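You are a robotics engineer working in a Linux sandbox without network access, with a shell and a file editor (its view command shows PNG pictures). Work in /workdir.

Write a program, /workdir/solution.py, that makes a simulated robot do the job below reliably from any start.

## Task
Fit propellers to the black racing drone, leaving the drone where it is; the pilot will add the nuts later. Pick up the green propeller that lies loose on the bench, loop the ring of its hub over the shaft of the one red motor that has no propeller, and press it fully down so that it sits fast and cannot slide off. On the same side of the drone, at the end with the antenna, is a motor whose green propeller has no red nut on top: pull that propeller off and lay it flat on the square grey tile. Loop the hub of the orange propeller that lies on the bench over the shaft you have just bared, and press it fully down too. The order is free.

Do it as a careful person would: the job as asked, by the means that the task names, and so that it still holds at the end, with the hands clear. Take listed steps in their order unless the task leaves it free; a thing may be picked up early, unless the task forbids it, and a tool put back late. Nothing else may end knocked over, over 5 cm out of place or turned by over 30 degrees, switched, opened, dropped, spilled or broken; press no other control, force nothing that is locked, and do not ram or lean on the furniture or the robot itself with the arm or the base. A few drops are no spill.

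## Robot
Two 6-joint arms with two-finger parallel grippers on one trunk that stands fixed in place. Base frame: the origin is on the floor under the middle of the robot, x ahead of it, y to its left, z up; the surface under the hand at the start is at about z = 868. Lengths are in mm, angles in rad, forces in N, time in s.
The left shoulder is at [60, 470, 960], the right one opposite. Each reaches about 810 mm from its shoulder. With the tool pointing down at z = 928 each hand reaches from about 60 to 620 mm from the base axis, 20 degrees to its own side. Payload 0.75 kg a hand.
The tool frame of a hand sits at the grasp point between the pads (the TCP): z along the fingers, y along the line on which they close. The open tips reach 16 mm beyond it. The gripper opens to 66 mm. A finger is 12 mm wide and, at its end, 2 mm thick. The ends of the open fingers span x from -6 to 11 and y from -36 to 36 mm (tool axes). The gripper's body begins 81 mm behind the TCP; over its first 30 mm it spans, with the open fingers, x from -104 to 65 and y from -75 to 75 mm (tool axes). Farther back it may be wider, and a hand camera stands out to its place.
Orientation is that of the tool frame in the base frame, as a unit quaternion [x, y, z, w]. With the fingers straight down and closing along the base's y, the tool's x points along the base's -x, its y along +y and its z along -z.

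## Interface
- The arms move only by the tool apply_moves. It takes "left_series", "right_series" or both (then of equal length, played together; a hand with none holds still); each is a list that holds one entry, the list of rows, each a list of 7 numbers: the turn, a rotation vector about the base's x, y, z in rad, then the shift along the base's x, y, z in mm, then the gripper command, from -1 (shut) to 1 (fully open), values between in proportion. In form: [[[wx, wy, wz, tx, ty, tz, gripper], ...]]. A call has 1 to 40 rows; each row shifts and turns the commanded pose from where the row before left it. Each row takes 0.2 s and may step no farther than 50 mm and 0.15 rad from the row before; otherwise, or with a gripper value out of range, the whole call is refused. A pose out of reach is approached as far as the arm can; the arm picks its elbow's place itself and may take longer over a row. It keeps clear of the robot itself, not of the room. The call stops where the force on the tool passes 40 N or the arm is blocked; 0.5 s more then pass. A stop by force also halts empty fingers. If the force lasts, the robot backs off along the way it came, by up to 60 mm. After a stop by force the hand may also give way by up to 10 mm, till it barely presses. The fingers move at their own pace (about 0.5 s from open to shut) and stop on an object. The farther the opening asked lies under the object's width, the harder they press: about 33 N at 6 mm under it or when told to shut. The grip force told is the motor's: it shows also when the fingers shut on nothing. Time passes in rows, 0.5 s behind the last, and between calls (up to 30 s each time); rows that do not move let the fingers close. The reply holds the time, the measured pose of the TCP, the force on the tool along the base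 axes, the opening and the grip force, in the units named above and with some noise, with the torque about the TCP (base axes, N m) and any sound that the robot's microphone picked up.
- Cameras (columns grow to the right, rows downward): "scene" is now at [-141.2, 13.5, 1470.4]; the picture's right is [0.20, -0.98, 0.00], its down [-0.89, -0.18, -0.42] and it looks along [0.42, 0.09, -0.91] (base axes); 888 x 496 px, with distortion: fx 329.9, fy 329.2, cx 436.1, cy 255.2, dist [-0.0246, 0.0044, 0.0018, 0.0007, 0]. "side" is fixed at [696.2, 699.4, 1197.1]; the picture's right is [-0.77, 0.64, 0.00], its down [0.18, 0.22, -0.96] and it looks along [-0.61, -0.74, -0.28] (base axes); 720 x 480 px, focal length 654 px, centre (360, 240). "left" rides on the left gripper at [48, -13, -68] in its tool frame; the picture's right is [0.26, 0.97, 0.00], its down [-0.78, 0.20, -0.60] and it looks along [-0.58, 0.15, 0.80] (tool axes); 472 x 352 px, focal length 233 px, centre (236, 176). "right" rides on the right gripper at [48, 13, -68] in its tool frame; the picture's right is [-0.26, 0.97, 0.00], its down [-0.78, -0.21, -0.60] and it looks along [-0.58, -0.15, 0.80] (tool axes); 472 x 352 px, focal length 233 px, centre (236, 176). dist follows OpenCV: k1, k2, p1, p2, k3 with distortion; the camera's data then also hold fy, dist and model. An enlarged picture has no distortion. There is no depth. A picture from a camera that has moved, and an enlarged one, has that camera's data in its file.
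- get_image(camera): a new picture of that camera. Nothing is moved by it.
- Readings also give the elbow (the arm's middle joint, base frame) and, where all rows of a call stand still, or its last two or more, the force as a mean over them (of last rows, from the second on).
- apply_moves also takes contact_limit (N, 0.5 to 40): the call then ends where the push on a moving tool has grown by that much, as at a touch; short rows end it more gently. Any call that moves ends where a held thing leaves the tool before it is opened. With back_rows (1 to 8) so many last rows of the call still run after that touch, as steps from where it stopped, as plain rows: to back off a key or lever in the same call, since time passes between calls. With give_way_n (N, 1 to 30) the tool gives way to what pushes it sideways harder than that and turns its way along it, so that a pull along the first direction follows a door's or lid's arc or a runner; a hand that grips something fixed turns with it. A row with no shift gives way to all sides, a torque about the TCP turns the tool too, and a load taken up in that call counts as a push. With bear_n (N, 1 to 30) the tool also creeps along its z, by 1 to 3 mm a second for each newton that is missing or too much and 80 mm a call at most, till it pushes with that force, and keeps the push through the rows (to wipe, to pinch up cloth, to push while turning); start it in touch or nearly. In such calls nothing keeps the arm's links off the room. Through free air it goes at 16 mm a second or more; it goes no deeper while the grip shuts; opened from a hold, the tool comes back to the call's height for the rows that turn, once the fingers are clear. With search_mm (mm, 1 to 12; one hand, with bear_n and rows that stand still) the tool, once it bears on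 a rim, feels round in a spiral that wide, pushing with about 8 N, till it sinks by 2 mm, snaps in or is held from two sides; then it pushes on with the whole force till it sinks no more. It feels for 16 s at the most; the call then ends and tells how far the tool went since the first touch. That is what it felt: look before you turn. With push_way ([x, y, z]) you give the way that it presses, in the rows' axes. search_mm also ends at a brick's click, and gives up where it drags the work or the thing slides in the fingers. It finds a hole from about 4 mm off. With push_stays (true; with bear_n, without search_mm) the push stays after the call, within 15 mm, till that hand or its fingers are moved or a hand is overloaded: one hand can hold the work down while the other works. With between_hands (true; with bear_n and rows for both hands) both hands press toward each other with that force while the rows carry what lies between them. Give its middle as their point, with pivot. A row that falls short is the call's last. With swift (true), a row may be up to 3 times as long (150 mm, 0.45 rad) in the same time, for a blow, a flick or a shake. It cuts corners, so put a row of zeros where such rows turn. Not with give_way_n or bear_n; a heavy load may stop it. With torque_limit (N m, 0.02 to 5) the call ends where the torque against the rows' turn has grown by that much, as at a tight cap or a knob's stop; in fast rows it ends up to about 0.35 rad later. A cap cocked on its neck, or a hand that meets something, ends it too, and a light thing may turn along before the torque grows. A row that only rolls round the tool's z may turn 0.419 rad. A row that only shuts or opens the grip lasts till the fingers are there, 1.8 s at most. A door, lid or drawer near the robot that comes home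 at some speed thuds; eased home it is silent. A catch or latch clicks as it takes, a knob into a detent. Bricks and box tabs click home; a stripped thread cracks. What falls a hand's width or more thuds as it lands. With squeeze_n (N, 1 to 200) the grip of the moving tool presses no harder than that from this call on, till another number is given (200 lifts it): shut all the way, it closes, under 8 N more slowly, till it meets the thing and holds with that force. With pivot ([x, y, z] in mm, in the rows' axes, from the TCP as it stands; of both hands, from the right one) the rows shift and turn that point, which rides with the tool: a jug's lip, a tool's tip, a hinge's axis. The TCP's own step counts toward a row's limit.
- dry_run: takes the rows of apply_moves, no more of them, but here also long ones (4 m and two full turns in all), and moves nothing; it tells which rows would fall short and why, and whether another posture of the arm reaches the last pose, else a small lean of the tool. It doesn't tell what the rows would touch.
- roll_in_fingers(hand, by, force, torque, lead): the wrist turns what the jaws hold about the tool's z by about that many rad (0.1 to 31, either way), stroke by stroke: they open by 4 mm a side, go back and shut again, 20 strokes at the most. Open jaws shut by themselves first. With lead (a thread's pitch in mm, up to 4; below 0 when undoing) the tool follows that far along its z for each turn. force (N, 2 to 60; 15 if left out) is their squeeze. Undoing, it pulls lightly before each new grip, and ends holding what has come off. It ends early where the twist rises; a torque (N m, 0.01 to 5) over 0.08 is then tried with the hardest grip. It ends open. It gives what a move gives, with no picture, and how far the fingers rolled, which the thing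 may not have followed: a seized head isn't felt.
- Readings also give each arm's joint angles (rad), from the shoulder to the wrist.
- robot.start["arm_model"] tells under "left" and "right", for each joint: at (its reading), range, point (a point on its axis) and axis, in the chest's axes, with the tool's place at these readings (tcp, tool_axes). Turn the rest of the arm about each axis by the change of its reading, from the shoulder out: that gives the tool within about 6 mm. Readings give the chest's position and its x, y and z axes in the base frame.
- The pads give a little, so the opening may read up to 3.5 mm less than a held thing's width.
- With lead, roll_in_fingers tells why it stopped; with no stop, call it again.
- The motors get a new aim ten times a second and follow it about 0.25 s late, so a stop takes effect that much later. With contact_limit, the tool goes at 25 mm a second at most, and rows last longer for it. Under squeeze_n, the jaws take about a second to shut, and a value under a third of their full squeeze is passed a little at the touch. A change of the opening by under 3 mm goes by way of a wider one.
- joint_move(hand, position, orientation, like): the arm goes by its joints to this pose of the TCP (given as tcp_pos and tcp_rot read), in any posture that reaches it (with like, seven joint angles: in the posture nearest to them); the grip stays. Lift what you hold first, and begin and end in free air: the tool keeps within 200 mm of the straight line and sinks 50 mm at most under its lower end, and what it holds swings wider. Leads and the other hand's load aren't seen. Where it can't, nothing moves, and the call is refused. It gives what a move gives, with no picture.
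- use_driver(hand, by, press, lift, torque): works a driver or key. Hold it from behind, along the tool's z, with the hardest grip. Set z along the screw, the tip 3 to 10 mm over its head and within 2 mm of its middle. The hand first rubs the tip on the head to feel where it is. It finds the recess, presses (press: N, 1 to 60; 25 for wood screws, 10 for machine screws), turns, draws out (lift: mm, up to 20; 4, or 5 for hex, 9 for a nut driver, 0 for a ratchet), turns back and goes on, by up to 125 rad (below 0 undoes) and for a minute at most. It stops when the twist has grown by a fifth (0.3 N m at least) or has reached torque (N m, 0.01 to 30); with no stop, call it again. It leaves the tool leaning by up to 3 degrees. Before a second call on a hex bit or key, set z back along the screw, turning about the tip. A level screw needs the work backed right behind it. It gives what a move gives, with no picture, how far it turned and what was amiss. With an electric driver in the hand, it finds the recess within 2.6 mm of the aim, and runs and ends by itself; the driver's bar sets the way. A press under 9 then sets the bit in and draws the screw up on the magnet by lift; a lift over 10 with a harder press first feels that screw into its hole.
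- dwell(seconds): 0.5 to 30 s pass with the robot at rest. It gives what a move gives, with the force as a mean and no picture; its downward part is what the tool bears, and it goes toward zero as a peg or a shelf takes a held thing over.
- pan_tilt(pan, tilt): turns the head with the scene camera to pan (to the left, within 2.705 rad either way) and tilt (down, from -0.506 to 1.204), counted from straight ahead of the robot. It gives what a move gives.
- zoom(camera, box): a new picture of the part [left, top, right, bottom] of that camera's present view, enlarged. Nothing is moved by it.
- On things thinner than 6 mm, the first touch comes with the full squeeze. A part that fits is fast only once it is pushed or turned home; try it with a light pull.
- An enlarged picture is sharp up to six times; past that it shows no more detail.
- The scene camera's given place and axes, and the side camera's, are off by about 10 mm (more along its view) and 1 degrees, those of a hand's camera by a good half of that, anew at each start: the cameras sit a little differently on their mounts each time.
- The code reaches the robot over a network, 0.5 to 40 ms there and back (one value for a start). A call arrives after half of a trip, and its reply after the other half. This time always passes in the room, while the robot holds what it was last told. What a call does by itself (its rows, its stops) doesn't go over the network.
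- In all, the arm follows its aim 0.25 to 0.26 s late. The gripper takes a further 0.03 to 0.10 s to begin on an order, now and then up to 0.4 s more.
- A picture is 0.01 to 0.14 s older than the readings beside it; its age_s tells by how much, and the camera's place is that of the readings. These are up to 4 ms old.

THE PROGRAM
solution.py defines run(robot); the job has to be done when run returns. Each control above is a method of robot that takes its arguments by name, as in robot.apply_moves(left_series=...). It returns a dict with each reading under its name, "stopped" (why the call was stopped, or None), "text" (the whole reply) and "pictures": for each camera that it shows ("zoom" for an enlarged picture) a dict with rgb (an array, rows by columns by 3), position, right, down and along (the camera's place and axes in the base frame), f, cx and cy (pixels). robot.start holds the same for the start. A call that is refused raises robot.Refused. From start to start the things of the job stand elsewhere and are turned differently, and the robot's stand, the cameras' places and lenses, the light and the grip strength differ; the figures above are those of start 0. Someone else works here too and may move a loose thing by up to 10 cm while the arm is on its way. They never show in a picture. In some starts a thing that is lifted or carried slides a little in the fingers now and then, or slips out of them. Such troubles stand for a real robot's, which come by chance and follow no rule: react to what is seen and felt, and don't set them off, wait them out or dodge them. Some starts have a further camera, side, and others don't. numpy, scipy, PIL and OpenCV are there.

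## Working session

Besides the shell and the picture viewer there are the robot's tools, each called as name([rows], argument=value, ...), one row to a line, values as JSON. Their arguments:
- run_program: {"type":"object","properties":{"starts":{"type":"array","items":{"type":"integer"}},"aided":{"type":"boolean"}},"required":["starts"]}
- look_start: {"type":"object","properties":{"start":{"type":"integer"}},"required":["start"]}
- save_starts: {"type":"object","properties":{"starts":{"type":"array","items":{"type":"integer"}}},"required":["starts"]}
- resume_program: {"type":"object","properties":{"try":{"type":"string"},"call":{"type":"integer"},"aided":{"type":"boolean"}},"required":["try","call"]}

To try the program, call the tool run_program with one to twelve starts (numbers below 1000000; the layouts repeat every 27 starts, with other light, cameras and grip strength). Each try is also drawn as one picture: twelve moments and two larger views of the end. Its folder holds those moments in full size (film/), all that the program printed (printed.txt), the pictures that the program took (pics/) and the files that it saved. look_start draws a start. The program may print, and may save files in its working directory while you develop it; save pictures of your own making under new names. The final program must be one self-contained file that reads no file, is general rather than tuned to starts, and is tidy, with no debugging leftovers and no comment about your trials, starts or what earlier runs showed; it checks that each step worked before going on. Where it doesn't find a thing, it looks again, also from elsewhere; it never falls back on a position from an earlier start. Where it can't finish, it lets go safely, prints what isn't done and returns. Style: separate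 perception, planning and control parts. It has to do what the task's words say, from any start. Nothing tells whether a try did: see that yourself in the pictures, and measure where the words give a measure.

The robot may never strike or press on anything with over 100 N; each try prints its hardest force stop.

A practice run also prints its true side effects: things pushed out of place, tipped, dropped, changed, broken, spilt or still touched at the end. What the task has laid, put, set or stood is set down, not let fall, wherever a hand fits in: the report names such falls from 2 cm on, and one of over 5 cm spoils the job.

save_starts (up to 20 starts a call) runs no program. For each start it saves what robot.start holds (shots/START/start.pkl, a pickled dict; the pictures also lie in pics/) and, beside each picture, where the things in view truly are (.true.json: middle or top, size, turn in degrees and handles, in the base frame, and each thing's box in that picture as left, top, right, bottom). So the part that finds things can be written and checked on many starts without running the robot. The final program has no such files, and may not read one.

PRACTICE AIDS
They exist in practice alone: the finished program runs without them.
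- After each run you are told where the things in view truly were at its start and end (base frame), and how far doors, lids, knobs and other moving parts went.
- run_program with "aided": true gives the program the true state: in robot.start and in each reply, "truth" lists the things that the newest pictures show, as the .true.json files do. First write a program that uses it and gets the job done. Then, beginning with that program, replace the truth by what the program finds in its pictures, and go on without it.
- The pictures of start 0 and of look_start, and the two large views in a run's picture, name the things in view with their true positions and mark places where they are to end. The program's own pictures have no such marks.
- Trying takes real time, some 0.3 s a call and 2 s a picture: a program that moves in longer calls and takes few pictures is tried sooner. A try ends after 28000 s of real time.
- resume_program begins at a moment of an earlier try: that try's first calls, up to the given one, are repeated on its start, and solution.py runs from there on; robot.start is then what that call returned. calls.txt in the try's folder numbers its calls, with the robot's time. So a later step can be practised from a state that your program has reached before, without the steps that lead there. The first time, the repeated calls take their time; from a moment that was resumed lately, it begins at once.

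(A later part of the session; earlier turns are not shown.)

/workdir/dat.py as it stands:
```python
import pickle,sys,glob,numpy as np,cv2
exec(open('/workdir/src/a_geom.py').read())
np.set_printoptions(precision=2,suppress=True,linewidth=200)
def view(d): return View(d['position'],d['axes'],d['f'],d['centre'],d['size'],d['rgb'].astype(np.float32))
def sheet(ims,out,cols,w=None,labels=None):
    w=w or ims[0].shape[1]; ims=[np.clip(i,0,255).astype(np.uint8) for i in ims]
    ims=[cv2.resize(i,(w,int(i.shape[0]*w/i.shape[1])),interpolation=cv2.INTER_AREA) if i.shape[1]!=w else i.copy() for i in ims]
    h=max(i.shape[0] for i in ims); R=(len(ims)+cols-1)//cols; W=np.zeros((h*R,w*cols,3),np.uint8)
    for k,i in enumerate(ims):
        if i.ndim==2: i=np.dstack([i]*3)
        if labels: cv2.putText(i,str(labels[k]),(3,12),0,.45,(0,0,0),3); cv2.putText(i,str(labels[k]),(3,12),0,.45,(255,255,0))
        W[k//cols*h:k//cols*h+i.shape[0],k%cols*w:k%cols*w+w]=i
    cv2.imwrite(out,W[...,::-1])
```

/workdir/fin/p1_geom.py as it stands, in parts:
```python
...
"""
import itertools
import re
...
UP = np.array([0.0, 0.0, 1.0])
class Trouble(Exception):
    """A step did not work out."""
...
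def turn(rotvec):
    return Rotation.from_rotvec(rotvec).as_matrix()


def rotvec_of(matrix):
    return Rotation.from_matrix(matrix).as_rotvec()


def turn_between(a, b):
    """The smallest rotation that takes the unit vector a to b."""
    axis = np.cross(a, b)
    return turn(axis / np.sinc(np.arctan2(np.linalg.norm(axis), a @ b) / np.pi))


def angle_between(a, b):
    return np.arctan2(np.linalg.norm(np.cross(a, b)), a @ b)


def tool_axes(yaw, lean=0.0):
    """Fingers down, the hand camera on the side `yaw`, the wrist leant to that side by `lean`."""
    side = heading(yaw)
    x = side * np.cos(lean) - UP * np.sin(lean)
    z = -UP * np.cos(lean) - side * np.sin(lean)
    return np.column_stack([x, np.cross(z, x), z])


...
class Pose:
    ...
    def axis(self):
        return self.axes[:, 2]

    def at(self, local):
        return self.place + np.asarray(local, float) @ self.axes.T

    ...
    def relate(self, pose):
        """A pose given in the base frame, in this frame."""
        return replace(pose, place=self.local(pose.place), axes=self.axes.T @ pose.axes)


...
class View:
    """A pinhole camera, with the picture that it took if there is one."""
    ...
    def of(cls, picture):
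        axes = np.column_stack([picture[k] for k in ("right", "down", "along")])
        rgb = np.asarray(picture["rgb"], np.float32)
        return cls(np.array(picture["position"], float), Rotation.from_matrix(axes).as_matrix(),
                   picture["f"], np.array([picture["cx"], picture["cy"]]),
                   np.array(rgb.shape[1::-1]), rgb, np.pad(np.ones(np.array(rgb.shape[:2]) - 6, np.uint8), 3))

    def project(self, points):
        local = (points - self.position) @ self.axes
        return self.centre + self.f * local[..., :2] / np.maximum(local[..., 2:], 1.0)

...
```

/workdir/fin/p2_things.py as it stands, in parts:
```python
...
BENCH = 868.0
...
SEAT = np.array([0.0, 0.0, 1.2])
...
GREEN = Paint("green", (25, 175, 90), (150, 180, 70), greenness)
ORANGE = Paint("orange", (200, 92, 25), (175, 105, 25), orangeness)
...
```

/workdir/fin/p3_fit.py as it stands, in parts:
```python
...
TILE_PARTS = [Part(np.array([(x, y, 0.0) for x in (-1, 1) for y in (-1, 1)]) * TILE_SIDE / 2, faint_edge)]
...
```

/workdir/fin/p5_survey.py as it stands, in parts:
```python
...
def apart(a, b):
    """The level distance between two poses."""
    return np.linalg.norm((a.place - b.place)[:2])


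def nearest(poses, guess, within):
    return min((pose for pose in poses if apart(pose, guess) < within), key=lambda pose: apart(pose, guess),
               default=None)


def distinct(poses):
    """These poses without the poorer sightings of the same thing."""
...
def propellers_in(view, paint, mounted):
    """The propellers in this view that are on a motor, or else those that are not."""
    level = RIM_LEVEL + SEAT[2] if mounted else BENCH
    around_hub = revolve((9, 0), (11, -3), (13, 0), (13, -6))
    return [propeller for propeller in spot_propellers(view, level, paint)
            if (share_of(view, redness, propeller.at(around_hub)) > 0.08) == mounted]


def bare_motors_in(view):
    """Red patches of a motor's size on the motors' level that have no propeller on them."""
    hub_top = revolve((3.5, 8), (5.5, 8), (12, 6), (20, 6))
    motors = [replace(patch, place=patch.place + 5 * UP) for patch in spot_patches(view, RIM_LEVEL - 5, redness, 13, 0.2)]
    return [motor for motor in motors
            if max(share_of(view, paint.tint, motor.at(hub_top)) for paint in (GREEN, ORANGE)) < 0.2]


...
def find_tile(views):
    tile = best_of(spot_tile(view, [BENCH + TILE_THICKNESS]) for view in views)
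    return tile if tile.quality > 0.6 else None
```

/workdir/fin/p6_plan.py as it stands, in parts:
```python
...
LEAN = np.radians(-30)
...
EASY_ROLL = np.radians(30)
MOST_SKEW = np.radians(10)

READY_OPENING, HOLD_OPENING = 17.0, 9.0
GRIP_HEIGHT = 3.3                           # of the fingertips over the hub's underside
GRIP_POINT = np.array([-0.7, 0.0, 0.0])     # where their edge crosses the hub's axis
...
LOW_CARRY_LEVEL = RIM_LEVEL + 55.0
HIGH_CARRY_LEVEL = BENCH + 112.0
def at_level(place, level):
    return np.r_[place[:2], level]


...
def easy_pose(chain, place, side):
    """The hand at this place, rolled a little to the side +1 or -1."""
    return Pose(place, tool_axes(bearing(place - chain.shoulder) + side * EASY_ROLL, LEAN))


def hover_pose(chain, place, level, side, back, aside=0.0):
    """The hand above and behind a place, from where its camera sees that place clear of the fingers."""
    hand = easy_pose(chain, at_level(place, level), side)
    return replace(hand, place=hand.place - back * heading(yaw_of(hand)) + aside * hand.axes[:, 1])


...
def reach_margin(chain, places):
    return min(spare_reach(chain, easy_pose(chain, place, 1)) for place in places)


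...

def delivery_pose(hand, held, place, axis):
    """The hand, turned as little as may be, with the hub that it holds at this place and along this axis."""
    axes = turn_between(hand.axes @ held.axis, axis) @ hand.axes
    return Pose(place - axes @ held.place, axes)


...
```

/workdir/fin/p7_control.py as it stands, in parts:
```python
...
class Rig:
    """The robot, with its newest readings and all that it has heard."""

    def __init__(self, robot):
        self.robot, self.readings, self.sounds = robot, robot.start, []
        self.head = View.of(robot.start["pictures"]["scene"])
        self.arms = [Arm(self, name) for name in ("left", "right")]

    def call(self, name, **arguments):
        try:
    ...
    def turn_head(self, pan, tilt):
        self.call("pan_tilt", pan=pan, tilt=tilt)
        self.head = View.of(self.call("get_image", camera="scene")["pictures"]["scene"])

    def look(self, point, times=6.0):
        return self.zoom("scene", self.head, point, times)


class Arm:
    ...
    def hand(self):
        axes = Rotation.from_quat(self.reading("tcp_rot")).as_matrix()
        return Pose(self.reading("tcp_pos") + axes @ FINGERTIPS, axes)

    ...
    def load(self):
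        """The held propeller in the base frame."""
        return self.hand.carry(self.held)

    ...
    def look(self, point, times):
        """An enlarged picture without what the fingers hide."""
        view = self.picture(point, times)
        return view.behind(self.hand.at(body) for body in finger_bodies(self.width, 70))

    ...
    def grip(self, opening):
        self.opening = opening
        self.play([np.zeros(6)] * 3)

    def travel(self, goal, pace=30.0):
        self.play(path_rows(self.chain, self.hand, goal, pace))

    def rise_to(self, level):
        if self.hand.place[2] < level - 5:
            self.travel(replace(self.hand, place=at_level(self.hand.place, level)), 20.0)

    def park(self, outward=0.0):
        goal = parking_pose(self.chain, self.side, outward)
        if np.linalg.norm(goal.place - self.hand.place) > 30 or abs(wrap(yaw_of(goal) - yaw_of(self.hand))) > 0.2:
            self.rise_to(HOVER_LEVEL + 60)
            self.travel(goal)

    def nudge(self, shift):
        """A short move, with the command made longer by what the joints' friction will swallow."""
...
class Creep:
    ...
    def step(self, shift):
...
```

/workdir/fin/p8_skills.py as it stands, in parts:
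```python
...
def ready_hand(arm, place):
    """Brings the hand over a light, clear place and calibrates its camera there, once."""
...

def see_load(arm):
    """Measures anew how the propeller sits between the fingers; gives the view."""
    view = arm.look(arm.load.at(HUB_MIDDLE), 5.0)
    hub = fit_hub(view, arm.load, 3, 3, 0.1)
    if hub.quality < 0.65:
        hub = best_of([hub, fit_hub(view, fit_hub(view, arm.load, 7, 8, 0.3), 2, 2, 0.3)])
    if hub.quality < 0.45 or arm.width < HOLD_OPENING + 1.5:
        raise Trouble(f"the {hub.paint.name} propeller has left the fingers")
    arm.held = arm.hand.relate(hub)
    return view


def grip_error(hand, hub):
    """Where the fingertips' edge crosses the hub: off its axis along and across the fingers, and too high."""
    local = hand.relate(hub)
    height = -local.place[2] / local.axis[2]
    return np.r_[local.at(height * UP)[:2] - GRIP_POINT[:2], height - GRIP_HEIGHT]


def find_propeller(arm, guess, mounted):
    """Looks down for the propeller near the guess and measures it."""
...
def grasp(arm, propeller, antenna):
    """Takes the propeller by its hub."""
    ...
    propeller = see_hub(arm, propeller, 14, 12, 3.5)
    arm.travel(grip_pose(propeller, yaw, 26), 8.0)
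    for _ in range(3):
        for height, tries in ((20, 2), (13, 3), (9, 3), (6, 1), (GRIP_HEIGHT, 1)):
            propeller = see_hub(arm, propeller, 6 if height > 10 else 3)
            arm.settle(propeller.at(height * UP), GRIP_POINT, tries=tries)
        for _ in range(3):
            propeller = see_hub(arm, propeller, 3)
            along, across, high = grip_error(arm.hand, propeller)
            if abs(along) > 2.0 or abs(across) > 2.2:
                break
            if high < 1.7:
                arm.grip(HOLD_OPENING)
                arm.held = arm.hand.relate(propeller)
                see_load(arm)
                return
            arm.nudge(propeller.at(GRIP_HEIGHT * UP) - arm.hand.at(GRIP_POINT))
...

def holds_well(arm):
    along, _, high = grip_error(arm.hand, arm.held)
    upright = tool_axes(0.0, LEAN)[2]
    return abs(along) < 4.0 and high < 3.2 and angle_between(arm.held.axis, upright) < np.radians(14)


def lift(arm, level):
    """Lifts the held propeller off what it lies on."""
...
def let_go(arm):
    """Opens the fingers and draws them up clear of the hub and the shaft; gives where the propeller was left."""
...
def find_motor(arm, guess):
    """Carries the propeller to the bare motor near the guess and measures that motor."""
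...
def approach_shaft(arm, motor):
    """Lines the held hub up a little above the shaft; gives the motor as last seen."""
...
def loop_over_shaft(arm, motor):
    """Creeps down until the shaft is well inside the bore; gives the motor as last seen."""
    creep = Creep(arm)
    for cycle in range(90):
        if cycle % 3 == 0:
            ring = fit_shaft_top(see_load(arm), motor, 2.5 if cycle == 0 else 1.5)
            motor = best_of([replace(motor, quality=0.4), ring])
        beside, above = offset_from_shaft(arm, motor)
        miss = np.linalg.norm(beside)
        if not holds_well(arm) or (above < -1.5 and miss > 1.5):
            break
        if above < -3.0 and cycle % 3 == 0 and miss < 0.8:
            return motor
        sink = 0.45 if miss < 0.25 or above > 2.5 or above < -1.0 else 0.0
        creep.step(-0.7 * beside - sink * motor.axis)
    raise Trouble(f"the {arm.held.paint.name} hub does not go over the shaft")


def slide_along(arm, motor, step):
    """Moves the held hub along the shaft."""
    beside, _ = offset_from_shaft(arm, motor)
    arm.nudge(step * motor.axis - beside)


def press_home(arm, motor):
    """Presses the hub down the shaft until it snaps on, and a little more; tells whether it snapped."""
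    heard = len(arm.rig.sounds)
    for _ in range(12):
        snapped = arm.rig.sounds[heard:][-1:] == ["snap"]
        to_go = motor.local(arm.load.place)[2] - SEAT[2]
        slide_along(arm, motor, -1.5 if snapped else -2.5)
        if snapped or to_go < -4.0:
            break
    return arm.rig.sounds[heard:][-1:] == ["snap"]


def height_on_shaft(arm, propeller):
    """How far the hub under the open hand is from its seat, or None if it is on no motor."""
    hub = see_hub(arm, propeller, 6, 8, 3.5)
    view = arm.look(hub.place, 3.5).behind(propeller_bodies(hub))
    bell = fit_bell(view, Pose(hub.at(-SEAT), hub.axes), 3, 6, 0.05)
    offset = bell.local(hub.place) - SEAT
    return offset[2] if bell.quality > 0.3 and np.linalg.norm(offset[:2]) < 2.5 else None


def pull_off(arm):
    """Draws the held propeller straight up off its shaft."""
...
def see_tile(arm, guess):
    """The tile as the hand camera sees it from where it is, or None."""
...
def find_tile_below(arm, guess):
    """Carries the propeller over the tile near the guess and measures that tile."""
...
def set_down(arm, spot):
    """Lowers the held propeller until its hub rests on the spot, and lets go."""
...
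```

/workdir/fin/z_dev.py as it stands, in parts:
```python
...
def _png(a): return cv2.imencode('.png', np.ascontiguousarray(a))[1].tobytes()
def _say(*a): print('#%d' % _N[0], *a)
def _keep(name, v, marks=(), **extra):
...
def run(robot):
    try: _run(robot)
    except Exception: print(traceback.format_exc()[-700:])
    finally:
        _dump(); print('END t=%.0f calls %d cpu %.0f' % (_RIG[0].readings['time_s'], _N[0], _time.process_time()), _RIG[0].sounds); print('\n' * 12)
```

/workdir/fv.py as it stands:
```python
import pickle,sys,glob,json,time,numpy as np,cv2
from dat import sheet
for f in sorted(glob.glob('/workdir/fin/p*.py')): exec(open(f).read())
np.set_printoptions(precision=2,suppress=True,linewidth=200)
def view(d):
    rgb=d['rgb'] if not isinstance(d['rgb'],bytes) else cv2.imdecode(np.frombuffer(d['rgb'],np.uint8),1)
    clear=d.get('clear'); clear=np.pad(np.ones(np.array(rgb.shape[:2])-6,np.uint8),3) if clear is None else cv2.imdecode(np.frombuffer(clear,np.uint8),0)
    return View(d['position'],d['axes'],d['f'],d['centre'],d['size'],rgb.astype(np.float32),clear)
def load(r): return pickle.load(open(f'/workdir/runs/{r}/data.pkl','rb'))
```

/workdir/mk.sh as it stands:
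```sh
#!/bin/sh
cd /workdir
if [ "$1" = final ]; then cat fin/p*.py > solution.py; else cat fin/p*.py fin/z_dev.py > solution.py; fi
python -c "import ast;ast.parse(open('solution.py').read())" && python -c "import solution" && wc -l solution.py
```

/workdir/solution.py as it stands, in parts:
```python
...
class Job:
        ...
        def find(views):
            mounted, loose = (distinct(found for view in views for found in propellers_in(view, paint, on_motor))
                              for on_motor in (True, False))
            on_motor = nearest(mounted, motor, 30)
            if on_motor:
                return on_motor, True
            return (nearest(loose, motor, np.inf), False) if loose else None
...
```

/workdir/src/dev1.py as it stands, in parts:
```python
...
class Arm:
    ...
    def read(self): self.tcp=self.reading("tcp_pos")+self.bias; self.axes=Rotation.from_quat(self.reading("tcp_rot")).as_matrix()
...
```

run_program(starts=[0], aided=true)

```text
start 0: the program ran to its end; ended at 48 s after 46 calls; force stops 0; side effects: prop fl is still touched; picture: runs/023_start0/film.png
truly, at the start (base frame, mm): front left motor middle [183.0, 89.0, 889.0], turned to -0.0 degrees (shut 0.0, open 360.0); rear left propeller middle [310.0, -25.0, 901.0], turned -90.0 degrees; fireproof tile middle [299.0, 375.0, 871.0], turned -90.0 degrees; rear left motor middle [298.0, -30.0, 889.0], turned to -0.0 degrees (shut 0.0, open 360.0); drone antenna middle [404.0, 41.0, 940.0], turned -135.0 degrees; racing drone middle [321.0, 99.0, 887.0], turned -135.0 degrees; drone battery socket middle [396.0, 11.0, 889.0], turned to -0.0 degrees (shut 0.0, open 25.0); front right propeller nut middle [357.0, 244.0, 905.0], turned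 -85.0 degrees; front right propeller middle [350.0, 255.0, 899.0], turned -85.0 degrees; rear right propeller nut middle [448.0, 112.0, 908.0], turned -90.0 degrees; front right motor middle [345.0, 239.0, 890.0], turned to -0.0 degrees (shut 0.0, open 360.0); rear right propeller middle [447.0, 98.0, 901.0], turned -90.0 degrees; front left propeller middle [305.0, -172.0, 873.0], turned -30.0 degrees; rear right motor middle [448.0, 112.0, 889.0], turned to -0.0 degrees (shut 0.0, open 360.0); anticlockwise spare propeller middle [339.0, -285.0, 873.0], turned -90.0 degrees; plywood strip middle [452.0, -133.0, 877.0], turned -117.0 degrees
truly, at the end (base frame, mm): front left motor middle [183.0, 89.0, 889.0], turned to -0.0 degrees (shut 0.0, open 360.0); rear left propeller middle [310.0, -25.0, 901.0], turned -90.0 degrees; fireproof tile middle [299.0, 375.0, 871.0], turned -90.0 degrees; rear left motor middle [298.0, -30.0, 889.0], turned to -0.0 degrees (shut 0.0, open 360.0); front left propeller middle [304.0, -172.0, 881.0], turned -29.0 degrees; anticlockwise spare propeller middle [339.0, -285.0, 873.0], turned -90.0 degrees; plywood strip middle [452.0, -133.0, 877.0], turned -117.0 degrees; drone battery socket middle [396.0, 11.0, 889.0], turned to -0.0 degrees (shut 0.0, open 25.0); tape measure middle [504.0, -196.0, 881.0], turned -114.0 degrees; front right propeller nut middle [357.0, 244.0, 905.0], turned -85.0 degrees; front right propeller middle [350.0, 255.0, 899.0], turned -85.0 degrees; front right motor middle [345.0, 239.0, 890.0], turned to -0.0 degrees (shut 0.0, open 360.0); drone antenna middle [404.0, 41.0, 940.0], turned -135.0 degrees; masking tape roll middle [555.0, -128.0, 884.0], turned -90.0 degrees; racing drone middle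 [321.0, 99.0, 887.0], turned -135.0 degrees; rear right propeller nut middle [448.0, 112.0, 908.0], turned -90.0 degrees
truly, parts that move: front left motor turns from 0 (shut) to 360 (open) degrees: -0 at the start, -0 to -0 on the way, -0 at the end; rear left motor turns from 0 (shut) to 360 (open) degrees: -0 at the start, -0 to -0 on the way, -0 at the end; drone battery socket turns from 0 (shut) to 25 (open) degrees: -0 at the start, -0 to -0 on the way, -0 at the end; front right motor turns from 0 (shut) to 360 (open) degrees: -0 at the start, -0 to -0 on the way, -0 at the end; rear right motor turns from 0 (shut) to 360 (open) degrees: -0 at the start, -0 to -0 on the way, -0 at the end; tape measure hook slides from 0 (shut) to 50 (open) mm: -0 at the start, -0 to -0 on the way, -0 at the end
] front left pro [ 305. -172.  873.] anticlockwise  [ 339. -285.  873.]
#25   roll -58
#26   travel right [ 295. -180.  914.] miss [-2.9 -4.1  4.8] rot 0.6
#27   hub [ 294.36 -177.12  869.59] tilt [-0.5 -0.5] q 0.84
#28   travel right [ 295. -177.  896.] miss [0.1 0.6 2.6] rot 0.3
#29   hub [ 294.3  -176.78  870.32] tilt [0.4 0.6] q 0.93
#30     nudge [ 0.2  0.2 -7.9] got [ 0.6  1.1 -6.3] F [-0.5  1.8  6.1]
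#31     nudge [-0.4 -0.9 -1.6] got [ 0.8 -1.2 -2.2] F [-1.5  2.   6.4]
#32   hub [ 294.14 -176.79  870.23] tilt [0.5 0.8] q 0.90
#33     nudge [-1.4  0.3 -6.5] got [-0.2 -0.7 -6.7] F [-1.8 -1.8  5.3]
#34     nudge [-1.2  1.   0.2] got [-1.2  0.8 -0.6] F [-0.9 -8.8  0. ]
#35   hub [ 294.27 -176.74  870.17] tilt [0.3 0.8] q 0.80
#36     nudge [ 0.1  0.2 -3.2] got [-0.5  0.3 -4.4] F [-0.2  1.9  6.1]
#37     nudge [ 0.5 -0.   1.2] got [ 0.2 -0.1  0.7] F [-4.  -9.1 -1.5]
#38   hub [ 294.33 -176.37  870.05] tilt [-0.1  0.2] q 0.80
#39     nudge [ 0.4  0.3 -2.6] got [ 1.5  0.9 -2.3] F [-0.6  2.1  7.5]
#40   hub [ 294.31 -176.57  870.34] tilt [0.4 0.8] q 0.82
#41     nudge [-1.1 -0.8 -2.8] got [ 0.  -0.4 -1.9] F [ 0.2 -0.2  8.5]
#42   hub [ 294.47 -176.13  870.17] tilt [0.  0.4] q 0.78
#43   grip 9.0 12.3 17.8
#44   hub [ 295.16 -176.26  870.24] tilt [0.2 0.7] q 0.88
#44   load err [-725.47 -106.94 -586.09] tilt [31.2 -1.6] w 12.3 17.8
#44 LIFT t=46 front left mot [183.  89. 889.] rear left prop [310. -25. 901.] rear left moto [298. -30. 889.] front left pro [ 306. -171.  873.] anticlockwise  [ 339. -285.  873.]
#45     nudge [ 0.  0. 10.] got [-1.4 -0.9  8.3] F [  1.1  -0.1 -10.4]
#46   hub [ 293.73 -177.37  878.56] tilt [1.3 2.7] q 0.88
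#46   load err [-727.08 -118.02 -600.  ] tilt [31.3 -1.5] w 12.3 17.8
#46 TROUBLE the green propeller sits badly in the fingers
Traceback (most recent call last):
  File "solution.py", line 1395, in run
    try: _run(robot)
         ~~~~^^^^^^^
  File "solution.py", line 1320, in run
    Job(robot).run()
    ~~~~~~~~~~~~~~^^
  File "solution.py", line 1312, in run
    self.fit(GREEN, self.drone.front)
    ~~~~~~~~^^^^^^^^^^^^^^^^^^^^^^^^^
  File "solution.py", line 1287, in fit
    lift(arm, LOW_CARRY_LEVEL)
    ~~~~^^^^^^^^^^^^^^^^^^^^^^
  File "solution.py", line 1350, in new
    r = old(*a, **k)
  File "solution.py", line 1076, in lift
    raise Trouble(f"the {arm.held.paint.name} propeller sits badly in the fingers")
<run_path>.Trouble: the green propeller sits badly in the fingers

END t=48 calls 46 cpu 6 []
```

```bash
cd /workdir; python - <<'EOF'
import re
def sub(f,a,b,n=1):
    s=open(f).read(); assert s.count(a)>=1,(f,a); open(f,'w').write(s.replace(a,b))
sub('fin/p8_skills.py','''def grip_error(hand, hub):
    """Where the fingertips' edge crosses the hub: off its axis along and across the fingers, and too high."""
    local = hand.relate(hub)
    height = -local.place[2] / local.axis[2]
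    return np.r_[local.at(height * UP)[:2] - GRIP_POINT[:2], height - GRIP_HEIGHT]


''','')
sub('fin/p8_skills.py','grip_error(arm.hand, propeller)','grip_error(arm.hand.relate(propeller))')
sub('fin/p8_skills.py','''def holds_well(arm):
    along, _, high = grip_error(arm.hand, arm.held)
    upright = tool_axes(0.0, LEAN)[2]
    return abs(along) < 4.0 and high < 3.2 and angle_between(arm.held.axis, upright) < np.radians(14)


''','')
sub('fin/p8_skills.py','''    see_load(arm)
    if not holds_well(arm):
        raise Trouble(f"the {arm.held.paint.name} propeller sits badly in the fingers")
    arm.rise_to(level)''','''    see_load(arm)
    arm.rise_to(level)''')
sub('fin/p8_skills.py','if not holds_well(arm) or','if not sits_well(arm.held) or')
sub('fin/p8_skills.py','''    """Creeps down until the shaft is well inside the bore; gives the motor as last seen."""''','''    """Creeps down until the shaft is well inside the bore; gives the motor as last seen, or None."""''')
sub('fin/p8_skills.py','''    raise Trouble(f"the {arm.held.paint.name} hub does not go over the shaft")
''','''    return None


def put_on_shaft(arm, guess):
    """Carries the held propeller to the motor near the guess and loops it over the shaft; gives that motor."""
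    motor = find_motor(arm, guess)
    for _ in range(3):
        if not sits_well(arm.held):
            break
        looped = loop_over_shaft(arm, approach_shaft(arm, motor))
        if looped:
            return looped
        arm.nudge(14 * UP)
        see_load(arm)
    raise Trouble(f"the {arm.held.paint.name} hub does not go over the shaft")
''')
sub('fin/p8_skills.py','''    """Presses the hub down the shaft until it snaps on, and a little more; tells whether it snapped."""
    heard = len(arm.rig.sounds)
    for _ in range(12):
        snapped = arm.rig.sounds[heard:][-1:] == ["snap"]
        to_go = motor.local(arm.load.place)[2] - SEAT[2]
        slide_along(arm, motor, -1.5 if snapped else -2.5)
        if snapped or to_go < -4.0:
            break
    return arm.rig.sounds[heard:][-1:] == ["snap"]
''','''    """Presses the hub down the shaft until it snaps on, and a little more."""
    for _ in range(12):
        snapped = arm.rig.snapped
        to_go = motor.local(arm.load.place)[2] - SEAT[2]
        slide_along(arm, motor, -1.5 if snapped else -2.5)
        if snapped or to_go < -4.0:
            break
''')
sub('fin/p7_control.py','''    """The robot, with its newest readings and all that it has heard."""''','''    """The robot, with its newest readings."""''')
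sub('fin/p7_control.py','''        self.robot, self.readings, self.sounds = robot, robot.start, []
        self.head = View.of(robot.start["pictures"]["scene"])
''','''        self.robot, self.readings = robot, robot.start
        self.head = self.outlook = None
        self.snapped = False        # a hub was heard to snap on, and not to pop off again
''')
sub('fin/p7_control.py','''        self.sounds += re.findall(r"\\b(snap|pop)\\b", " ".join(re.findall(r"heard:.*", reply["text"])))
''','''        for sound in re.findall(r"\\b(snap|pop)\\b", " ".join(re.findall(r"heard:.*", reply["text"]))):
            self.snapped = sound == "snap"
''')
sub('fin/p7_control.py','''        self.call("pan_tilt", pan=pan, tilt=tilt)
        self.head = View.of(self.call("get_image", camera="scene")["pictures"]["scene"])
''','''        if self.outlook != (pan, tilt):
            self.call("pan_tilt", pan=pan, tilt=tilt)
            self.head = View.of(self.call("get_image", camera="scene")["pictures"]["scene"])
            self.outlook = (pan, tilt)
''')
sub('fin/p6_plan.py','''def delivery_pose(hand, held, place, axis):
    """The hand, turned as little as may be, with the hub that it holds at this place and along this axis."""
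    axes = turn_between(hand.axes @ held.axis, axis) @ hand.axes
    return Pose(place - axes @ held.place, axes)
''','''def grip_error(held):
    """Where the fingertips' edge crosses a hub in the hand's frame: off along and across them, and too high."""
    height = -held.place[2] / held.axis[2]
    return np.r_[held.at(height * UP)[:2] - GRIP_POINT[:2], height - GRIP_HEIGHT]


def sits_well(held):
    along, _, high = grip_error(held)
    return abs(along) < 4.0 and high < 3.2 and angle_between(held.axis, tool_axes(0.0, LEAN)[2]) < MOST_TILT


def delivery_pose(hand, held, place, axis):
    """The hand, turned a little so that the hub that it holds lies at this place and along this axis."""
    tilt = rotvec_of(turn_between(hand.axes @ held.axis, axis))
    axes = turn(tilt / max(1.0, np.linalg.norm(tilt) / MOST_TILT)) @ hand.axes
    return Pose(place - axes @ held.place, axes)
''')
sub('fin/p6_plan.py','MOST_SKEW = np.radians(10)\n','MOST_SKEW = np.radians(10)\nMOST_TILT = np.radians(9)\n')
sub('fin/z_dev.py','grip_error(arm.hand, arm.held)','grip_error(arm.held)')
sub('fin/z_dev.py',"def _say(*a): print('#%d' % _N[0], *a)","_LOG = []\ndef _say(*a): _LOG.append(' '.join(map(str, ('#%d' % _N[0], *a))))")
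sub('fin/z_dev.py',", _RIG[0].sounds); print('\\n' * 12)","); open('log.txt', 'w').write('\\n'.join(_LOG) + '\\n'); print(*[l for l in _LOG if any(w in l for w in ('TROUBLE', 'heard', 'HEIGHT', 'STOP'))], sep='\\n')")
EOF
cat > fin/p9_job.py <<'EOF'


# ======================================================================
# The job
# ======================================================================

class Job:
    """Each step first looks whether it is done, and tells so; if it is not, it works at it once."""
    TRIES = 5
    # Pan and tilt of the head, and how far the parked hands make way.
    OUTLOOKS = ((0.0, 0.9, 0.0), (0.25, 1.0, 120.0), (-0.25, 0.8, -60.0))
    SURVEYED = np.array([[370.0, 250.0, BENCH], [370.0, -250.0, BENCH]])

    def __init__(self, robot):
        self.rig = Rig(robot)
        self.drone = self.tile = None
        self.rest = None        # where the propeller in hand can be put back
        self.fast = set()

    def survey(self, what, find):
        """What `find` makes of the head camera's views, from one outlook after another."""
        for pan, tilt, outward in self.OUTLOOKS:
            for arm in self.rig.arms:
                arm.park(outward)
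            self.rig.turn_head(pan, tilt)
            found = find([self.rig.look(point, 2.4) for point in self.SURVEYED])
            if found:
                return found
        raise Trouble(f"{what} is not to be seen")

    def arm_for(self, *things):
        places = [thing.place for thing in things]
        arm = max(self.rig.arms, key=lambda arm: reach_margin(arm.chain, places))
        if reach_margin(arm.chain, places) < -30:
            raise Trouble("neither hand reaches both the propeller and its place")
        return arm

    def take(self, arm, guess, mounted):
        propeller = find_propeller(arm, guess, mounted)
        self.rest = None if mounted else propeller
        grasp(arm, propeller, self.drone.antenna + (propeller.place - guess.place if mounted else 0))

    def fit(self, paint, motor):
        """The propeller of this paint is to sit fast on this motor."""
        guess, mounted = self.survey(f"the {paint.name} propeller", lambda views: find_propeller_for(views, paint, motor))
        if mounted and paint in self.fast:
            return True
        if not mounted:
            self.survey("a bare motor for it", lambda views: find_bare_motor(views, motor))
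            self.rig.snapped = False
        self.fast.discard(paint)
        arm = self.arm_for(guess, motor)
        ready_hand(arm, guess.place)
        self.take(arm, guess, mounted)
        if mounted:
            shaft = Pose(arm.load.at(-SEAT), arm.load.axes)
        else:
            lift(arm, LOW_CARRY_LEVEL)
            shaft = put_on_shaft(arm, motor)
            self.rest = None
        press_home(arm, shaft)
        height = height_on_shaft(arm, let_go(arm))
        if self.rig.snapped or (mounted and height < 0.7):
            self.fast.add(paint)
        return False

    def strip(self):
        """The propeller of the rear motor is to lie on the tile."""
        self.tile = self.survey("the tile", lambda views: find_tile(views) or self.tile)
        guess, mounted = self.survey("the propeller without a nut",
                                     lambda views: find_propeller_for(views, GREEN, self.drone.rear, self.tile))
        if not mounted and apart(guess, self.tile) < 28:
            return True
        arm = self.arm_for(guess, self.tile)
        ready_hand(arm, self.tile.place)
        self.take(arm, guess, mounted)
        if mounted:
            pull_off(arm)
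        self.rest = self.tile
        lift(arm, HIGH_CARRY_LEVEL)
        lay_on_tile(arm, self.tile)
        return False

    def recover(self):
        """Leaves what a hand still holds in a safe place, and opens the hands."""
        for arm in self.rig.arms:
            if arm.held and self.rest:
                with contextlib.suppress(Trouble):
                    put_back(arm, self.rest)
            with contextlib.suppress(Trouble):
                release(arm)

    def attempt(self, step):
        """Works at the step until it is seen to be done; gives what stood in the way, or None."""
        reason = "it does not stay as it was left"
        for _ in range(self.TRIES):
            try:
                if step():
                    return None
            except Trouble as trouble:
                reason = str(trouble)
                self.recover()
        return reason

    def find_drone(self):
        self.drone = self.survey("the drone", lambda views: find_drone(views, self.rig.look))
        return True

    def run(self):
        reason = self.attempt(self.find_drone)
        if reason:
            print(f"Nothing is done: {reason}.")
            return
        steps = {"fitting the green propeller": lambda: self.fit(GREEN, self.drone.front),
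                 "laying the rear propeller on the tile": self.strip,
                 "fitting the orange propeller": lambda: self.fit(ORANGE, self.drone.rear)}
        for _ in range(2):
            reasons = {name: self.attempt(step) for name, step in steps.items()}
        with contextlib.suppress(Trouble):
            for arm in self.rig.arms:
                arm.park()
        for name, reason in reasons.items():
            print(f"Not done: {name}, as {reason}." if reason else f"Done: {name}.")


def run(robot):
    Job(robot).run()
EOF
cat >> fin/p5_survey.py <<'EOF'


def find_bare_motor(views, guess):
    return nearest([found for view in views for found in bare_motors_in(view)], guess, 40)


def find_propeller_for(views, paint, motor, goal=None):
    """The propeller of this paint on the motor, or else the loose one nearest its goal, and which it is."""
    mounted, loose = (distinct(found for view in views for found in propellers_in(view, paint, on_motor))
                      for on_motor in (True, False))
    on_motor = nearest(mounted, motor, 40)
    if on_motor:
        return on_motor, True
    return (nearest(loose, goal or motor, np.inf), False) if loose else None
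EOF
cat >> fin/p8_skills.py <<'EOF'


def lay_on_tile(arm, guess):
    tile = find_tile_below(arm, guess)
    arm.travel(hover_pose(arm.chain, tile.place, tile.place[2] + 55, arm.side, 10), 15.0)
    see_load(arm)
    set_down(arm, see_tile(arm, tile) or tile)


def put_back(arm, spot):
    """Lays the held propeller down at a spot that is known to be free."""
    see_load(arm)
    arm.nudge(14 * UP)
    level = HIGH_CARRY_LEVEL if apart(arm.load, spot) > 40 else spot.place[2] + 50
    arm.rise_to(level)
    arm.travel(easy_pose(arm.chain, at_level(spot.place, level), arm.side))
    set_down(arm, Pose(spot.place, np.eye(3)))


def release(arm):
    """Opens a hand that is still shut and draws it up."""
    if arm.opening < READY_OPENING:
        arm.held = None
        arm.grip(READY_OPENING + 1.5)
        arm.nudge(15 * UP)
EOF
python - <<'EOF'
def sub(f,a,b,n=1):
    s=open(f).read(); assert s.count(a)>=1,(f,a); open(f,'w').write(s.replace(a,b))
sub('/workdir/fin/p1_geom.py','import itertools','import contextlib\nimport itertools')
sub('/workdir/fin/p8_skills.py','from its seat, or None if it is on no motor.','from its seat; endless if it is on no motor.')
sub('/workdir/fin/p8_skills.py','< 2.5 else None','< 2.5 else np.inf')
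EOF
./mk.sh
```

```text
1488 solution.py
```

run_program(starts=[0,1], aided=true)

```text
start 0: the program ran to its end; ended at 1177 s after 892 calls; force stops 0; side effects: none; picture: runs/024_start0/film.png
truly, at the start (base frame, mm): front left motor middle [183.0, 89.0, 889.0], turned to -0.0 degrees (shut 0.0, open 360.0); rear left propeller middle [310.0, -25.0, 901.0], turned -90.0 degrees; fireproof tile middle [299.0, 375.0, 871.0], turned -90.0 degrees; rear left motor middle [298.0, -30.0, 889.0], turned to -0.0 degrees (shut 0.0, open 360.0); drone antenna middle [404.0, 41.0, 940.0], turned -135.0 degrees; racing drone middle [321.0, 99.0, 887.0], turned -135.0 degrees; drone battery socket middle [396.0, 11.0, 889.0], turned to -0.0 degrees (shut 0.0, open 25.0); front right propeller nut middle [357.0, 244.0, 905.0], turned -85.0 degrees; front right propeller middle [350.0, 255.0, 899.0], turned -85.0 degrees; rear right propeller nut middle [448.0, 112.0, 908.0], turned -90.0 degrees; front right motor middle [345.0, 239.0, 890.0], turned to -0.0 degrees (shut 0.0, open 360.0); rear right propeller middle [447.0, 98.0, 901.0], turned -90.0 degrees; front left propeller middle [305.0, -172.0, 873.0], turned -30.0 degrees; rear right motor middle [448.0, 112.0, 889.0], turned to -0.0 degrees (shut 0.0, open 360.0); anticlockwise spare propeller middle [339.0, -285.0, 873.0], turned -90.0 degrees; plywood strip middle [452.0, -133.0, 877.0], turned -117.0 degrees
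truly, at the end (base frame, mm): front left motor middle [184.0, 90.0, 889.0], turned to -1.1 degrees (shut 0.0, open 360.0); rear left propeller middle [315.0, 408.0, 879.0], turned -23.0 degrees; fireproof tile middle [298.0, 368.0, 871.0], turned -90.0 degrees; rear left motor middle [298.0, -30.0, 889.0], turned to -13.8 degrees (shut 0.0, open 360.0); front right propeller nut middle [360.0, 243.0, 905.0], turned -86.0 degrees; front right propeller middle [352.0, 255.0, 899.0], turned -86.0 degrees; front right motor middle [348.0, 239.0, 890.0], turned to -0.0 degrees (shut 0.0, open 360.0); pencil middle [420.0, 460.0, 872.0], turned -30.0 degrees; rear right propeller nut middle [449.0, 111.0, 908.0], turned -91.0 degrees; racing drone middle [322.0, 99.0, 887.0], turned -135.0 degrees; rear right propeller middle [448.0, 96.0, 901.0], turned -91.0 degrees; drone antenna middle [404.0, 39.0, 940.0], turned -135.0 degrees; rear right motor middle [449.0, 111.0, 889.0], turned to 0.1 degrees (shut 0.0, open 360.0); sanding sponge middle [528.0, 216.0, 881.0]; front left propeller middle [184.0, 102.0, 901.0], turned 26.0 degrees; tape measure middle [504.0, -196.0, 881.0], turned -114.0 degrees
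truly, parts that move: front left motor turns from 0 (shut) to 360 (open) degrees: -0 at the start, -1.1 to 0.6 on the way, -1.1 at the end; rear left motor turns from 0 (shut) to 360 (open) degrees: -0 at the start, -19.8 to -0 on the way, -13.8 at the end; drone battery socket turns from 0 (shut) to 25 (open) degrees: -0 at the start, -0.2 to -0 on the way, -0.2 at the end; front right motor turns from 0 (shut) to 360 (open) degrees: -0 at the start, -0 to -0 on the way, -0 at the end; rear right motor turns from 0 (shut) to 360 (open) degrees: -0 at the start, -0 to 0.1 on the way, 0.1 at the end; tape measure hook slides from 0 (shut) to 50 (open) mm: -0 at the start, -0 to -0 on the way, -0 at the end; kitchen scale tare button slides from 0 (shut) to 2 (open) mm: -0 at the start, -0 to -0 on the way, -0 at the end
Done: fitting the green propeller.
Not done: laying the rear propeller on the tile, as the left camera does not find the tile.
Done: fitting the orange propeller.
END t=1177 calls 892 cpu 220
#106 heard: snap
#112   HEIGHT 0.019538437221735983
#151 heard: pop
#173 TROUBLE the left camera does not find the tile
#233 TROUBLE the left camera does not find the tile
#308 TROUBLE the left camera does not find the tile
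#365 TROUBLE the left camera does not find the tile
#424 TROUBLE the left camera does not find the tile
#546 heard: snap
#552   HEIGHT -1.3019848306245219
#617 TROUBLE the left camera does not find the tile
#677 TROUBLE the left camera does not find the tile
#737 TROUBLE the left camera does not find the tile
#813 TROUBLE the left camera does not find the tile
#873 TROUBLE the left camera does not find the tile

start 1: the program ran to its end; ended at 534 s after 416 calls; force stops 0; side effects: none; picture: runs/024_start1/film.png
truly, at the start (base frame, mm): front left motor middle [233.0, 139.0, 889.0], turned to -0.0 degrees (shut 0.0, open 360.0); rear left propeller middle [360.0, 25.0, 901.0], turned -90.0 degrees; fireproof tile middle [349.0, 425.0, 871.0], turned -90.0 degrees; rear left motor middle [348.0, 20.0, 889.0], turned to -0.0 degrees (shut 0.0, open 360.0); racing drone middle [371.0, 149.0, 887.0], turned -135.0 degrees; drone antenna middle [454.0, 91.0, 940.0], turned -135.0 degrees; front right propeller nut middle [407.0, 294.0, 905.0], turned -85.0 degrees; front left propeller middle [355.0, -122.0, 873.0], turned -30.0 degrees; front right propeller middle [400.0, 305.0, 899.0], turned -85.0 degrees; front right motor middle [395.0, 289.0, 890.0], turned to -0.0 degrees (shut 0.0, open 360.0); rear right propeller nut middle [498.0, 162.0, 908.0], turned -90.0 degrees; rear right propeller middle [497.0, 148.0, 901.0], turned -90.0 degrees; drone battery socket middle [446.0, 61.0, 889.0], turned to -0.0 degrees (shut 0.0, open 25.0); rear right motor middle [498.0, 162.0, 889.0], turned to -0.0 degrees (shut 0.0, open 360.0); anticlockwise spare propeller middle [389.0, -235.0, 873.0], turned -90.0 degrees; plywood strip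 middle [502.0, -83.0, 877.0], turned -117.0 degrees
truly, at the end (base frame, mm): front left motor middle [237.0, 133.0, 889.0], turned to -19.5 degrees (shut 0.0, open 360.0); rear left propeller middle [350.0, 430.0, 879.0], turned -31.0 degrees; fireproof tile middle [349.0, 425.0, 871.0], turned -90.0 degrees; rear left motor middle [355.0, 17.0, 889.0], turned to 9.9 degrees (shut 0.0, open 360.0); front right propeller nut middle [406.0, 292.0, 905.0], turned -84.0 degrees; front right propeller middle [398.0, 304.0, 899.0], turned -84.0 degrees; front right motor middle [395.0, 288.0, 890.0], turned to -0.0 degrees (shut 0.0, open 360.0); front left propeller middle [237.0, 145.0, 901.0], turned 21.0 degrees; racing drone middle [374.0, 147.0, 887.0], turned -133.0 degrees; drone antenna middle [458.0, 90.0, 940.0], turned -133.0 degrees; rear right propeller nut middle [500.0, 163.0, 908.0], turned -89.0 degrees; rear right propeller middle [500.0, 148.0, 901.0], turned -89.0 degrees; rear right motor middle [500.0, 163.0, 889.0], turned to -0.0 degrees (shut 0.0, open 360.0); tape wad middle [535.0, 202.0, 871.0], turned -90.0 degrees; sanding sponge middle [578.0, 266.0, 881.0]; anticlockwise spare propeller middle [346.0, 9.0, 901.0], turned -71.0 degrees
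truly, parts that move: front left motor turns from 0 (shut) to 360 (open) degrees: -0 at the start, -19.7 to 0.1 on the way, -19.5 at the end; rear left motor turns from 0 (shut) to 360 (open) degrees: -0 at the start, -8.5 to 12.6 on the way, 9.9 at the end; front right motor turns from 0 (shut) to 360 (open) degrees: -0 at the start, -0 to -0 on the way, -0 at the end; drone battery socket turns from 0 (shut) to 25 (open) degrees: -0 at the start, -0.2 to -0 on the way, -0.2 at the end; rear right motor turns from 0 (shut) to 360 (open) degrees: -0 at the start, -0 to -0 on the way, -0 at the end; tape measure hook slides from 0 (shut) to 50 (open) mm: -0 at the start, -0 to -0 on the way, -0 at the end; kitchen scale tare button slides from 0 (shut) to 2 (open) mm: -0 at the start, -0 to -0 on the way, -0 at the end
Done: fitting the green propeller.
Done: laying the rear propeller on the tile.
Done: fitting the orange propeller.
END t=529 calls 416 cpu 52
#108 heard: snap
#114   HEIGHT -1.037297897161745
#151 heard: pop
#236 STOP stopped in row 7 (right hand): the held thing left the tool; the commanded pose is now the measured one
#236 TROUBLE the right arm was stopped: stopped in row 7 (right hand): the held thing left the tool; the commanded pose is now the measured one
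#237 TROUBLE the orange propeller has left the fingers
#277 TROUBLE the orange hub does not go over the shaft
#398 heard: snap
#404   HEIGHT 2.092734756460656
```

```bash
cd /workdir; awk '/^#11[3-9]|^#1[2-8][0-9] /' runs/024_start0/log.txt | cut -c1-150 | grep -v "props \[" | head -100; ls runs/024_start0/sheet* | wc -l; python - <<'EOF'
from fv import *
D=load('024_start0'); ks=[k for k in D if 'tile' in k][:8]; print(ks)
ims=[]
for k in ks:
    v=view(D[k]); im=(np.clip(v.rgb*1.3,0,255)*(.5+.5*v.clear[...,None])).astype(np.uint8); r=Pose(D[k]['place'],D[k]['pax'])
    for p in v.project(r.at(TILE_PARTS[0].points)): cv2.circle(im,tuple(p.astype(int)),4,(255,0,0),1)
    ims.append(im)
sheet(ims,'v/a.jpg',4,labels=ks)
EOF
```

```text
#113   travel right [ 185.   90. 1043.] miss [ 0.6  4.2 -3.7] rot 0.5
#114   travel right [ 330. -300. 1120.] miss [ 0.7  2.5 17. ] rot 1.3
#118   tile spot [312.39 389.8  875.  ] tilt [0. 0.] q 0.82
#118   tile spot [ 715.74 -446.04  875.  ] tilt [0. 0.] q 0.48
#121   travel left [332. 394. 983.] miss [-0.2 -1.3  0.3] rot 0.9
#122   grip 66.0 66.1 0.2
#124   grip 17.0 17.1 0.1
#125   fingers [4.38 3.07 7.73] q 0.69 66.1 17.1
#125 FIND_PROPELLER t=169 front left mot [184.  90. 889.] rear left prop [310. -25. 901.] rear left moto [298. -30. 889.] front left pro [184. 102. 90
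#126   travel left [275.  -4. 983.] miss [ 1.   6.6 -1.6] rot 0.4
#128   hub [296.43 -32.71 898.62] tilt [-2.6 -1. ] q 0.75
#129   blades 117.5 sense 1 q 0.82
#129 GRASP t=173 front left mot [184.  90. 889.] rear left prop [310. -25. 901.] rear left moto [298. -30. 889.] front left pro [184. 102. 901.] antic
#129   roll 10
#130   travel left [295. -34. 944.] miss [-1.7 -1.8 -0.3] rot 0.6
#131   hub [296.53 -31.8  896.51] tilt [-2.7 -0.9] q 0.80
#132   travel left [296. -33. 923.] miss [ 0.5 -3.5  4.6] rot 0.3
#133   hub [295.34 -32.24 897.03] tilt [-2.3 -0.6] q 0.81
#134     nudge [ -1.3   3.2 -10. ] got [ -0.5   3.4 -10.5] F [-0.3 -1.9  6.2]
#135     nudge [-0.8 -0.2  0.5] got [-0.6  0.4 -0.9] F [-2.8  6.7  2.4]
#136   hub [294.55 -32.55 897.28] tilt [-3.1 -1.3] q 0.72
#137     nudge [-0.9 -0.9 -5.4] got [-0.9 -0.5 -3.2] F [ 2.  -1.8  6. ]
#138     nudge [-0.1 -0.5 -2.2] got [-0.6 -0.1 -3.5] F [-1.8  5.6  3. ]
#139     nudge [ 0.6 -0.3  1.4] got [-0.2  0.  -0. ] F [-6.5 13.9 -0.7]
#140   hub [294.11 -32.72 897.45] tilt [-2.9 -1.3] q 0.73
#141     nudge [ 0.6 -0.4 -2.4] got [ 1.1 -1.  -0.2] F [-4.1 11.1  1.4]
#142     nudge [-0.5  0.6 -2.2] got [ 0.2 -1.2 -0.7] F [ 0.7 -2.6  4.8]
#143     nudge [-0.7  1.8 -1.6] got [-0.2  2.1 -1.7] F [ 1.4 -3.1  1. ]
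#144   hub [294.04 -32.58 897.28] tilt [-2.7 -1.6] q 0.71
#145     nudge [-0.4 -0.2 -3.1] got [-0.1  0.9 -2.7] F [ 1.7 -3.3  5.6]
#146   hub [293.91 -32.62 897.4 ] tilt [-3.  -1.2] q 0.73
#147     nudge [-0.3 -1.  -3. ] got [ 0.  -1.1 -1.2] F [ 0.7 -0.7  4.9]
#148   hub [293.51 -32.81 897.39] tilt [-2.8 -1.3] q 0.73
#149   grip 9.0 10.9 14.3
#150   hub [294.53 -32.73 897.44] tilt [-3.9 -0.7] q 0.75
#150   load err [ 0.09 -0.18  1.62] tilt [29.7  1.1] w 10.9 14.3
#150 PULL_OFF t=197 front left mot [185.  90. 889.] rear left prop [311. -28. 901.] rear left moto [299. -30. 889.] front left pro [184. 102. 901.] an
#151 heard: pop
#151     nudge [-0.2 -0.   3.5] got [-1.7  0.5  1.5] F [-3.6 13.6 -2.6]
#152     nudge [ 1.4 -0.6  3.6] got [ 0.1 -0.5  3. ] F [-3.5  8.5 -2.2]
#153     nudge [ 1.  -0.1  3.6] got [0.5 0.2 2.9] F [-3.4  6.8 -5.4]
#154     nudge [ 0.4 -0.4  3.5] got [ 0.4 -0.7  4. ] F [-0.5  3.6 -5.5]
#155     nudge [-0.3  0.2  3.5] got [-0.5 -0.9  5.1] F [ 0.   2.4 -7.8]
#156     nudge [-0.1  1.1  3.5] got [-0.9  1.1  2.4] F [ 0.8 -0.6 -8.7]
#157     nudge [ 0.7 -0.1  3.6] got [-0.1 -0.7  3. ] F [ 0.3 -2.2 -7.8]
#158   hub [292.09 -33.74 918.96] tilt [-2.1 -2.4] q 0.81
#158   load err [ 0.11 -0.13  1.98] tilt [29.6  0.2] w 10.9 15.0
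#158   bell [294.85 -32.24 894.59] tilt [-4.1 -0.8] q 0.51
#158 LIFT t=209 front left mot [184.  91. 889.] rear left prop [308. -30. 923.] rear left moto [298. -30. 889.] front left pro [184. 103. 901.] anticl
#159     nudge [ 0.  0. 10.] got [-0.4 -0.9 10. ] F [ 1.4 -1.8 -8.7]
#160   hub [291.73 -34.56 928.88] tilt [-2.4 -3. ] q 0.85
#160   load err [ 0.12 -0.12  2.06] tilt [29.9  0.7] w 10.9 14.6
#161   travel left [292. -35. 980.] miss [ 0.6 -2.1 -0.9] rot 0.1
#161 FIND_TILE_BELOW t=212 front left mot [184.  91. 889.] rear left prop [307. -33. 977.] rear left moto [298. -30. 889.] front left pro [184. 103. 9
#162   travel left [298. 387. 985.] miss [ 0.4 -1.9 26.6] rot 2.9
#163   hub [ 297.77  384.85 1005.9 ] tilt [-3.4 -1.4] q 0.85
#163   load err [-0.03 -0.13  1.97] tilt [29.2  0.6] w 10.9 14.4
#164   tile spot [405.04 128.71 866.  ] tilt [0. 0.] q 0.23
#164   tile None
#165   travel left [249. 330. 985.] miss [-0.6  1.5  3.8] rot 1.0
#166   hub [247.62 331.37 983.29] tilt [-1.4 -0.2] q 0.83
#166   load err [-0.06 -0.17  1.84] tilt [29.1  0.7] w 10.9 14.3
#167   tile spot [305.46 367.72 884.  ] tilt [0. 0.] q 0.37
#167   tile None
#168   travel left [229. 418. 985.] miss [-0.5 -2.1 -1.3] rot 0.8
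#169   hub [228.36 415.78 978.07] tilt [-0.4 -1.3] q 0.82
#169   load err [-0.04 -0.14  1.95] tilt [28.9  0.6] w 10.9 14.4
#170   tile spot [311.72 359.5  866.  ] tilt [0. 0.] q 0.36
#170   tile None
#171   travel left [332. 394. 985.] miss [-3.9  3.9 -4.2] rot 0.4
#172   hub [327.37 398.09 975.2 ] tilt [-0.3 -1. ] q 0.83
#172   load err [-0.08 -0.18  1.93] tilt [29.2  0.6] w 10.9 14.9
#173   tile spot [424.24 329.83 884.  ] tilt [0. 0.] q 0.23
#173   tile None
#173 TROUBLE the left camera does not find the tile
#174   hub [327.37 398.09 975.2 ] tilt [-0.3 -1.2] q 0.82
#174   load err [-0.08 -0.17  1.92] tilt [29.2  0.8] w 10.9 14.9
#175     nudge [ 0.  0. 14.] got [ 0.3 -0.2 14.9] F [ 2.6  0.1 -8.5]
#176   travel left [312. 390. 925.] miss [-0.3 -1.1 11.8] rot 1.8
#176 SET_DOWN t=235 front left mot [184.  91. 889.] rear left prop [315. 404. 933.] rear left moto [298. -30. 889.] front left pro [184. 103. 901.] an
#177   travel left [313. 390. 909.] miss [ 1.1 -1.2  0.5] rot 0.3
#178     nudge [ -1.1   1.2 -16.5] got [ -0.4   1.9 -17.9] F [-2.5 -0.7  6.9]
#179     nudge [-0.6 -0.7 -2.5] got [-0.4  0.3 -3.7] F [-1.3 -0.3  7.6]
#180     nudge [-0.3 -1.  -2.5] got [ 0.4 -0.6 -3.7] F [-2.1  1.2  6.1]
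#181     nudge [-0.6 -0.5 -2.5] got [ 0.  -0.5 -1.7] F [ 2.6 -0.4 10.3]
#182     nudge [-0.7  0.1 -2.5] got [ 0.9 -1.1 -0.4] F [-5.1  0.2 15.5]
#183     nudge [-1.6  1.1 -2.5] got [ 1.   0.  -0.3] F [-3.  -2.7 18.5]
#184     nudge [-2.6  1.1 -2.5] got [ 0.4 -0.1 -0.1] F [ 2.9 -2.5 17.7]
#184 LET_GO t=249 front left mot [184.  91. 889.] rear left prop [320. 406. 879.] rear left moto [298. -30. 889.] front left pro [184. 103. 901.] anti
#185   grip 18.5 17.9 0.1
#186     nudge [-0.3 -0.6  4.1] got [-5.2  0.7  0.9] F [-2.6  3.8 -6.7]
#187     nudge [ 4.5 -1.2 18.2] got [ 3.3 -2.4 17.6] F [  1.4  -1.6 -10.7]
#188   travel left [ 314.  388. 1043.] miss [ 4.8 -1.1 -0.1] rot 0.3
#189   travel left [ 330.  300. 1120.] miss [-1.4  2.2  4.9] rot 1.1
16
['68 164 tile', '70 167 tile', '72 170 tile', '74 173 tile', '93 224 tile', '95 227 tile', '97 230 tile', '99 233 tile']
```

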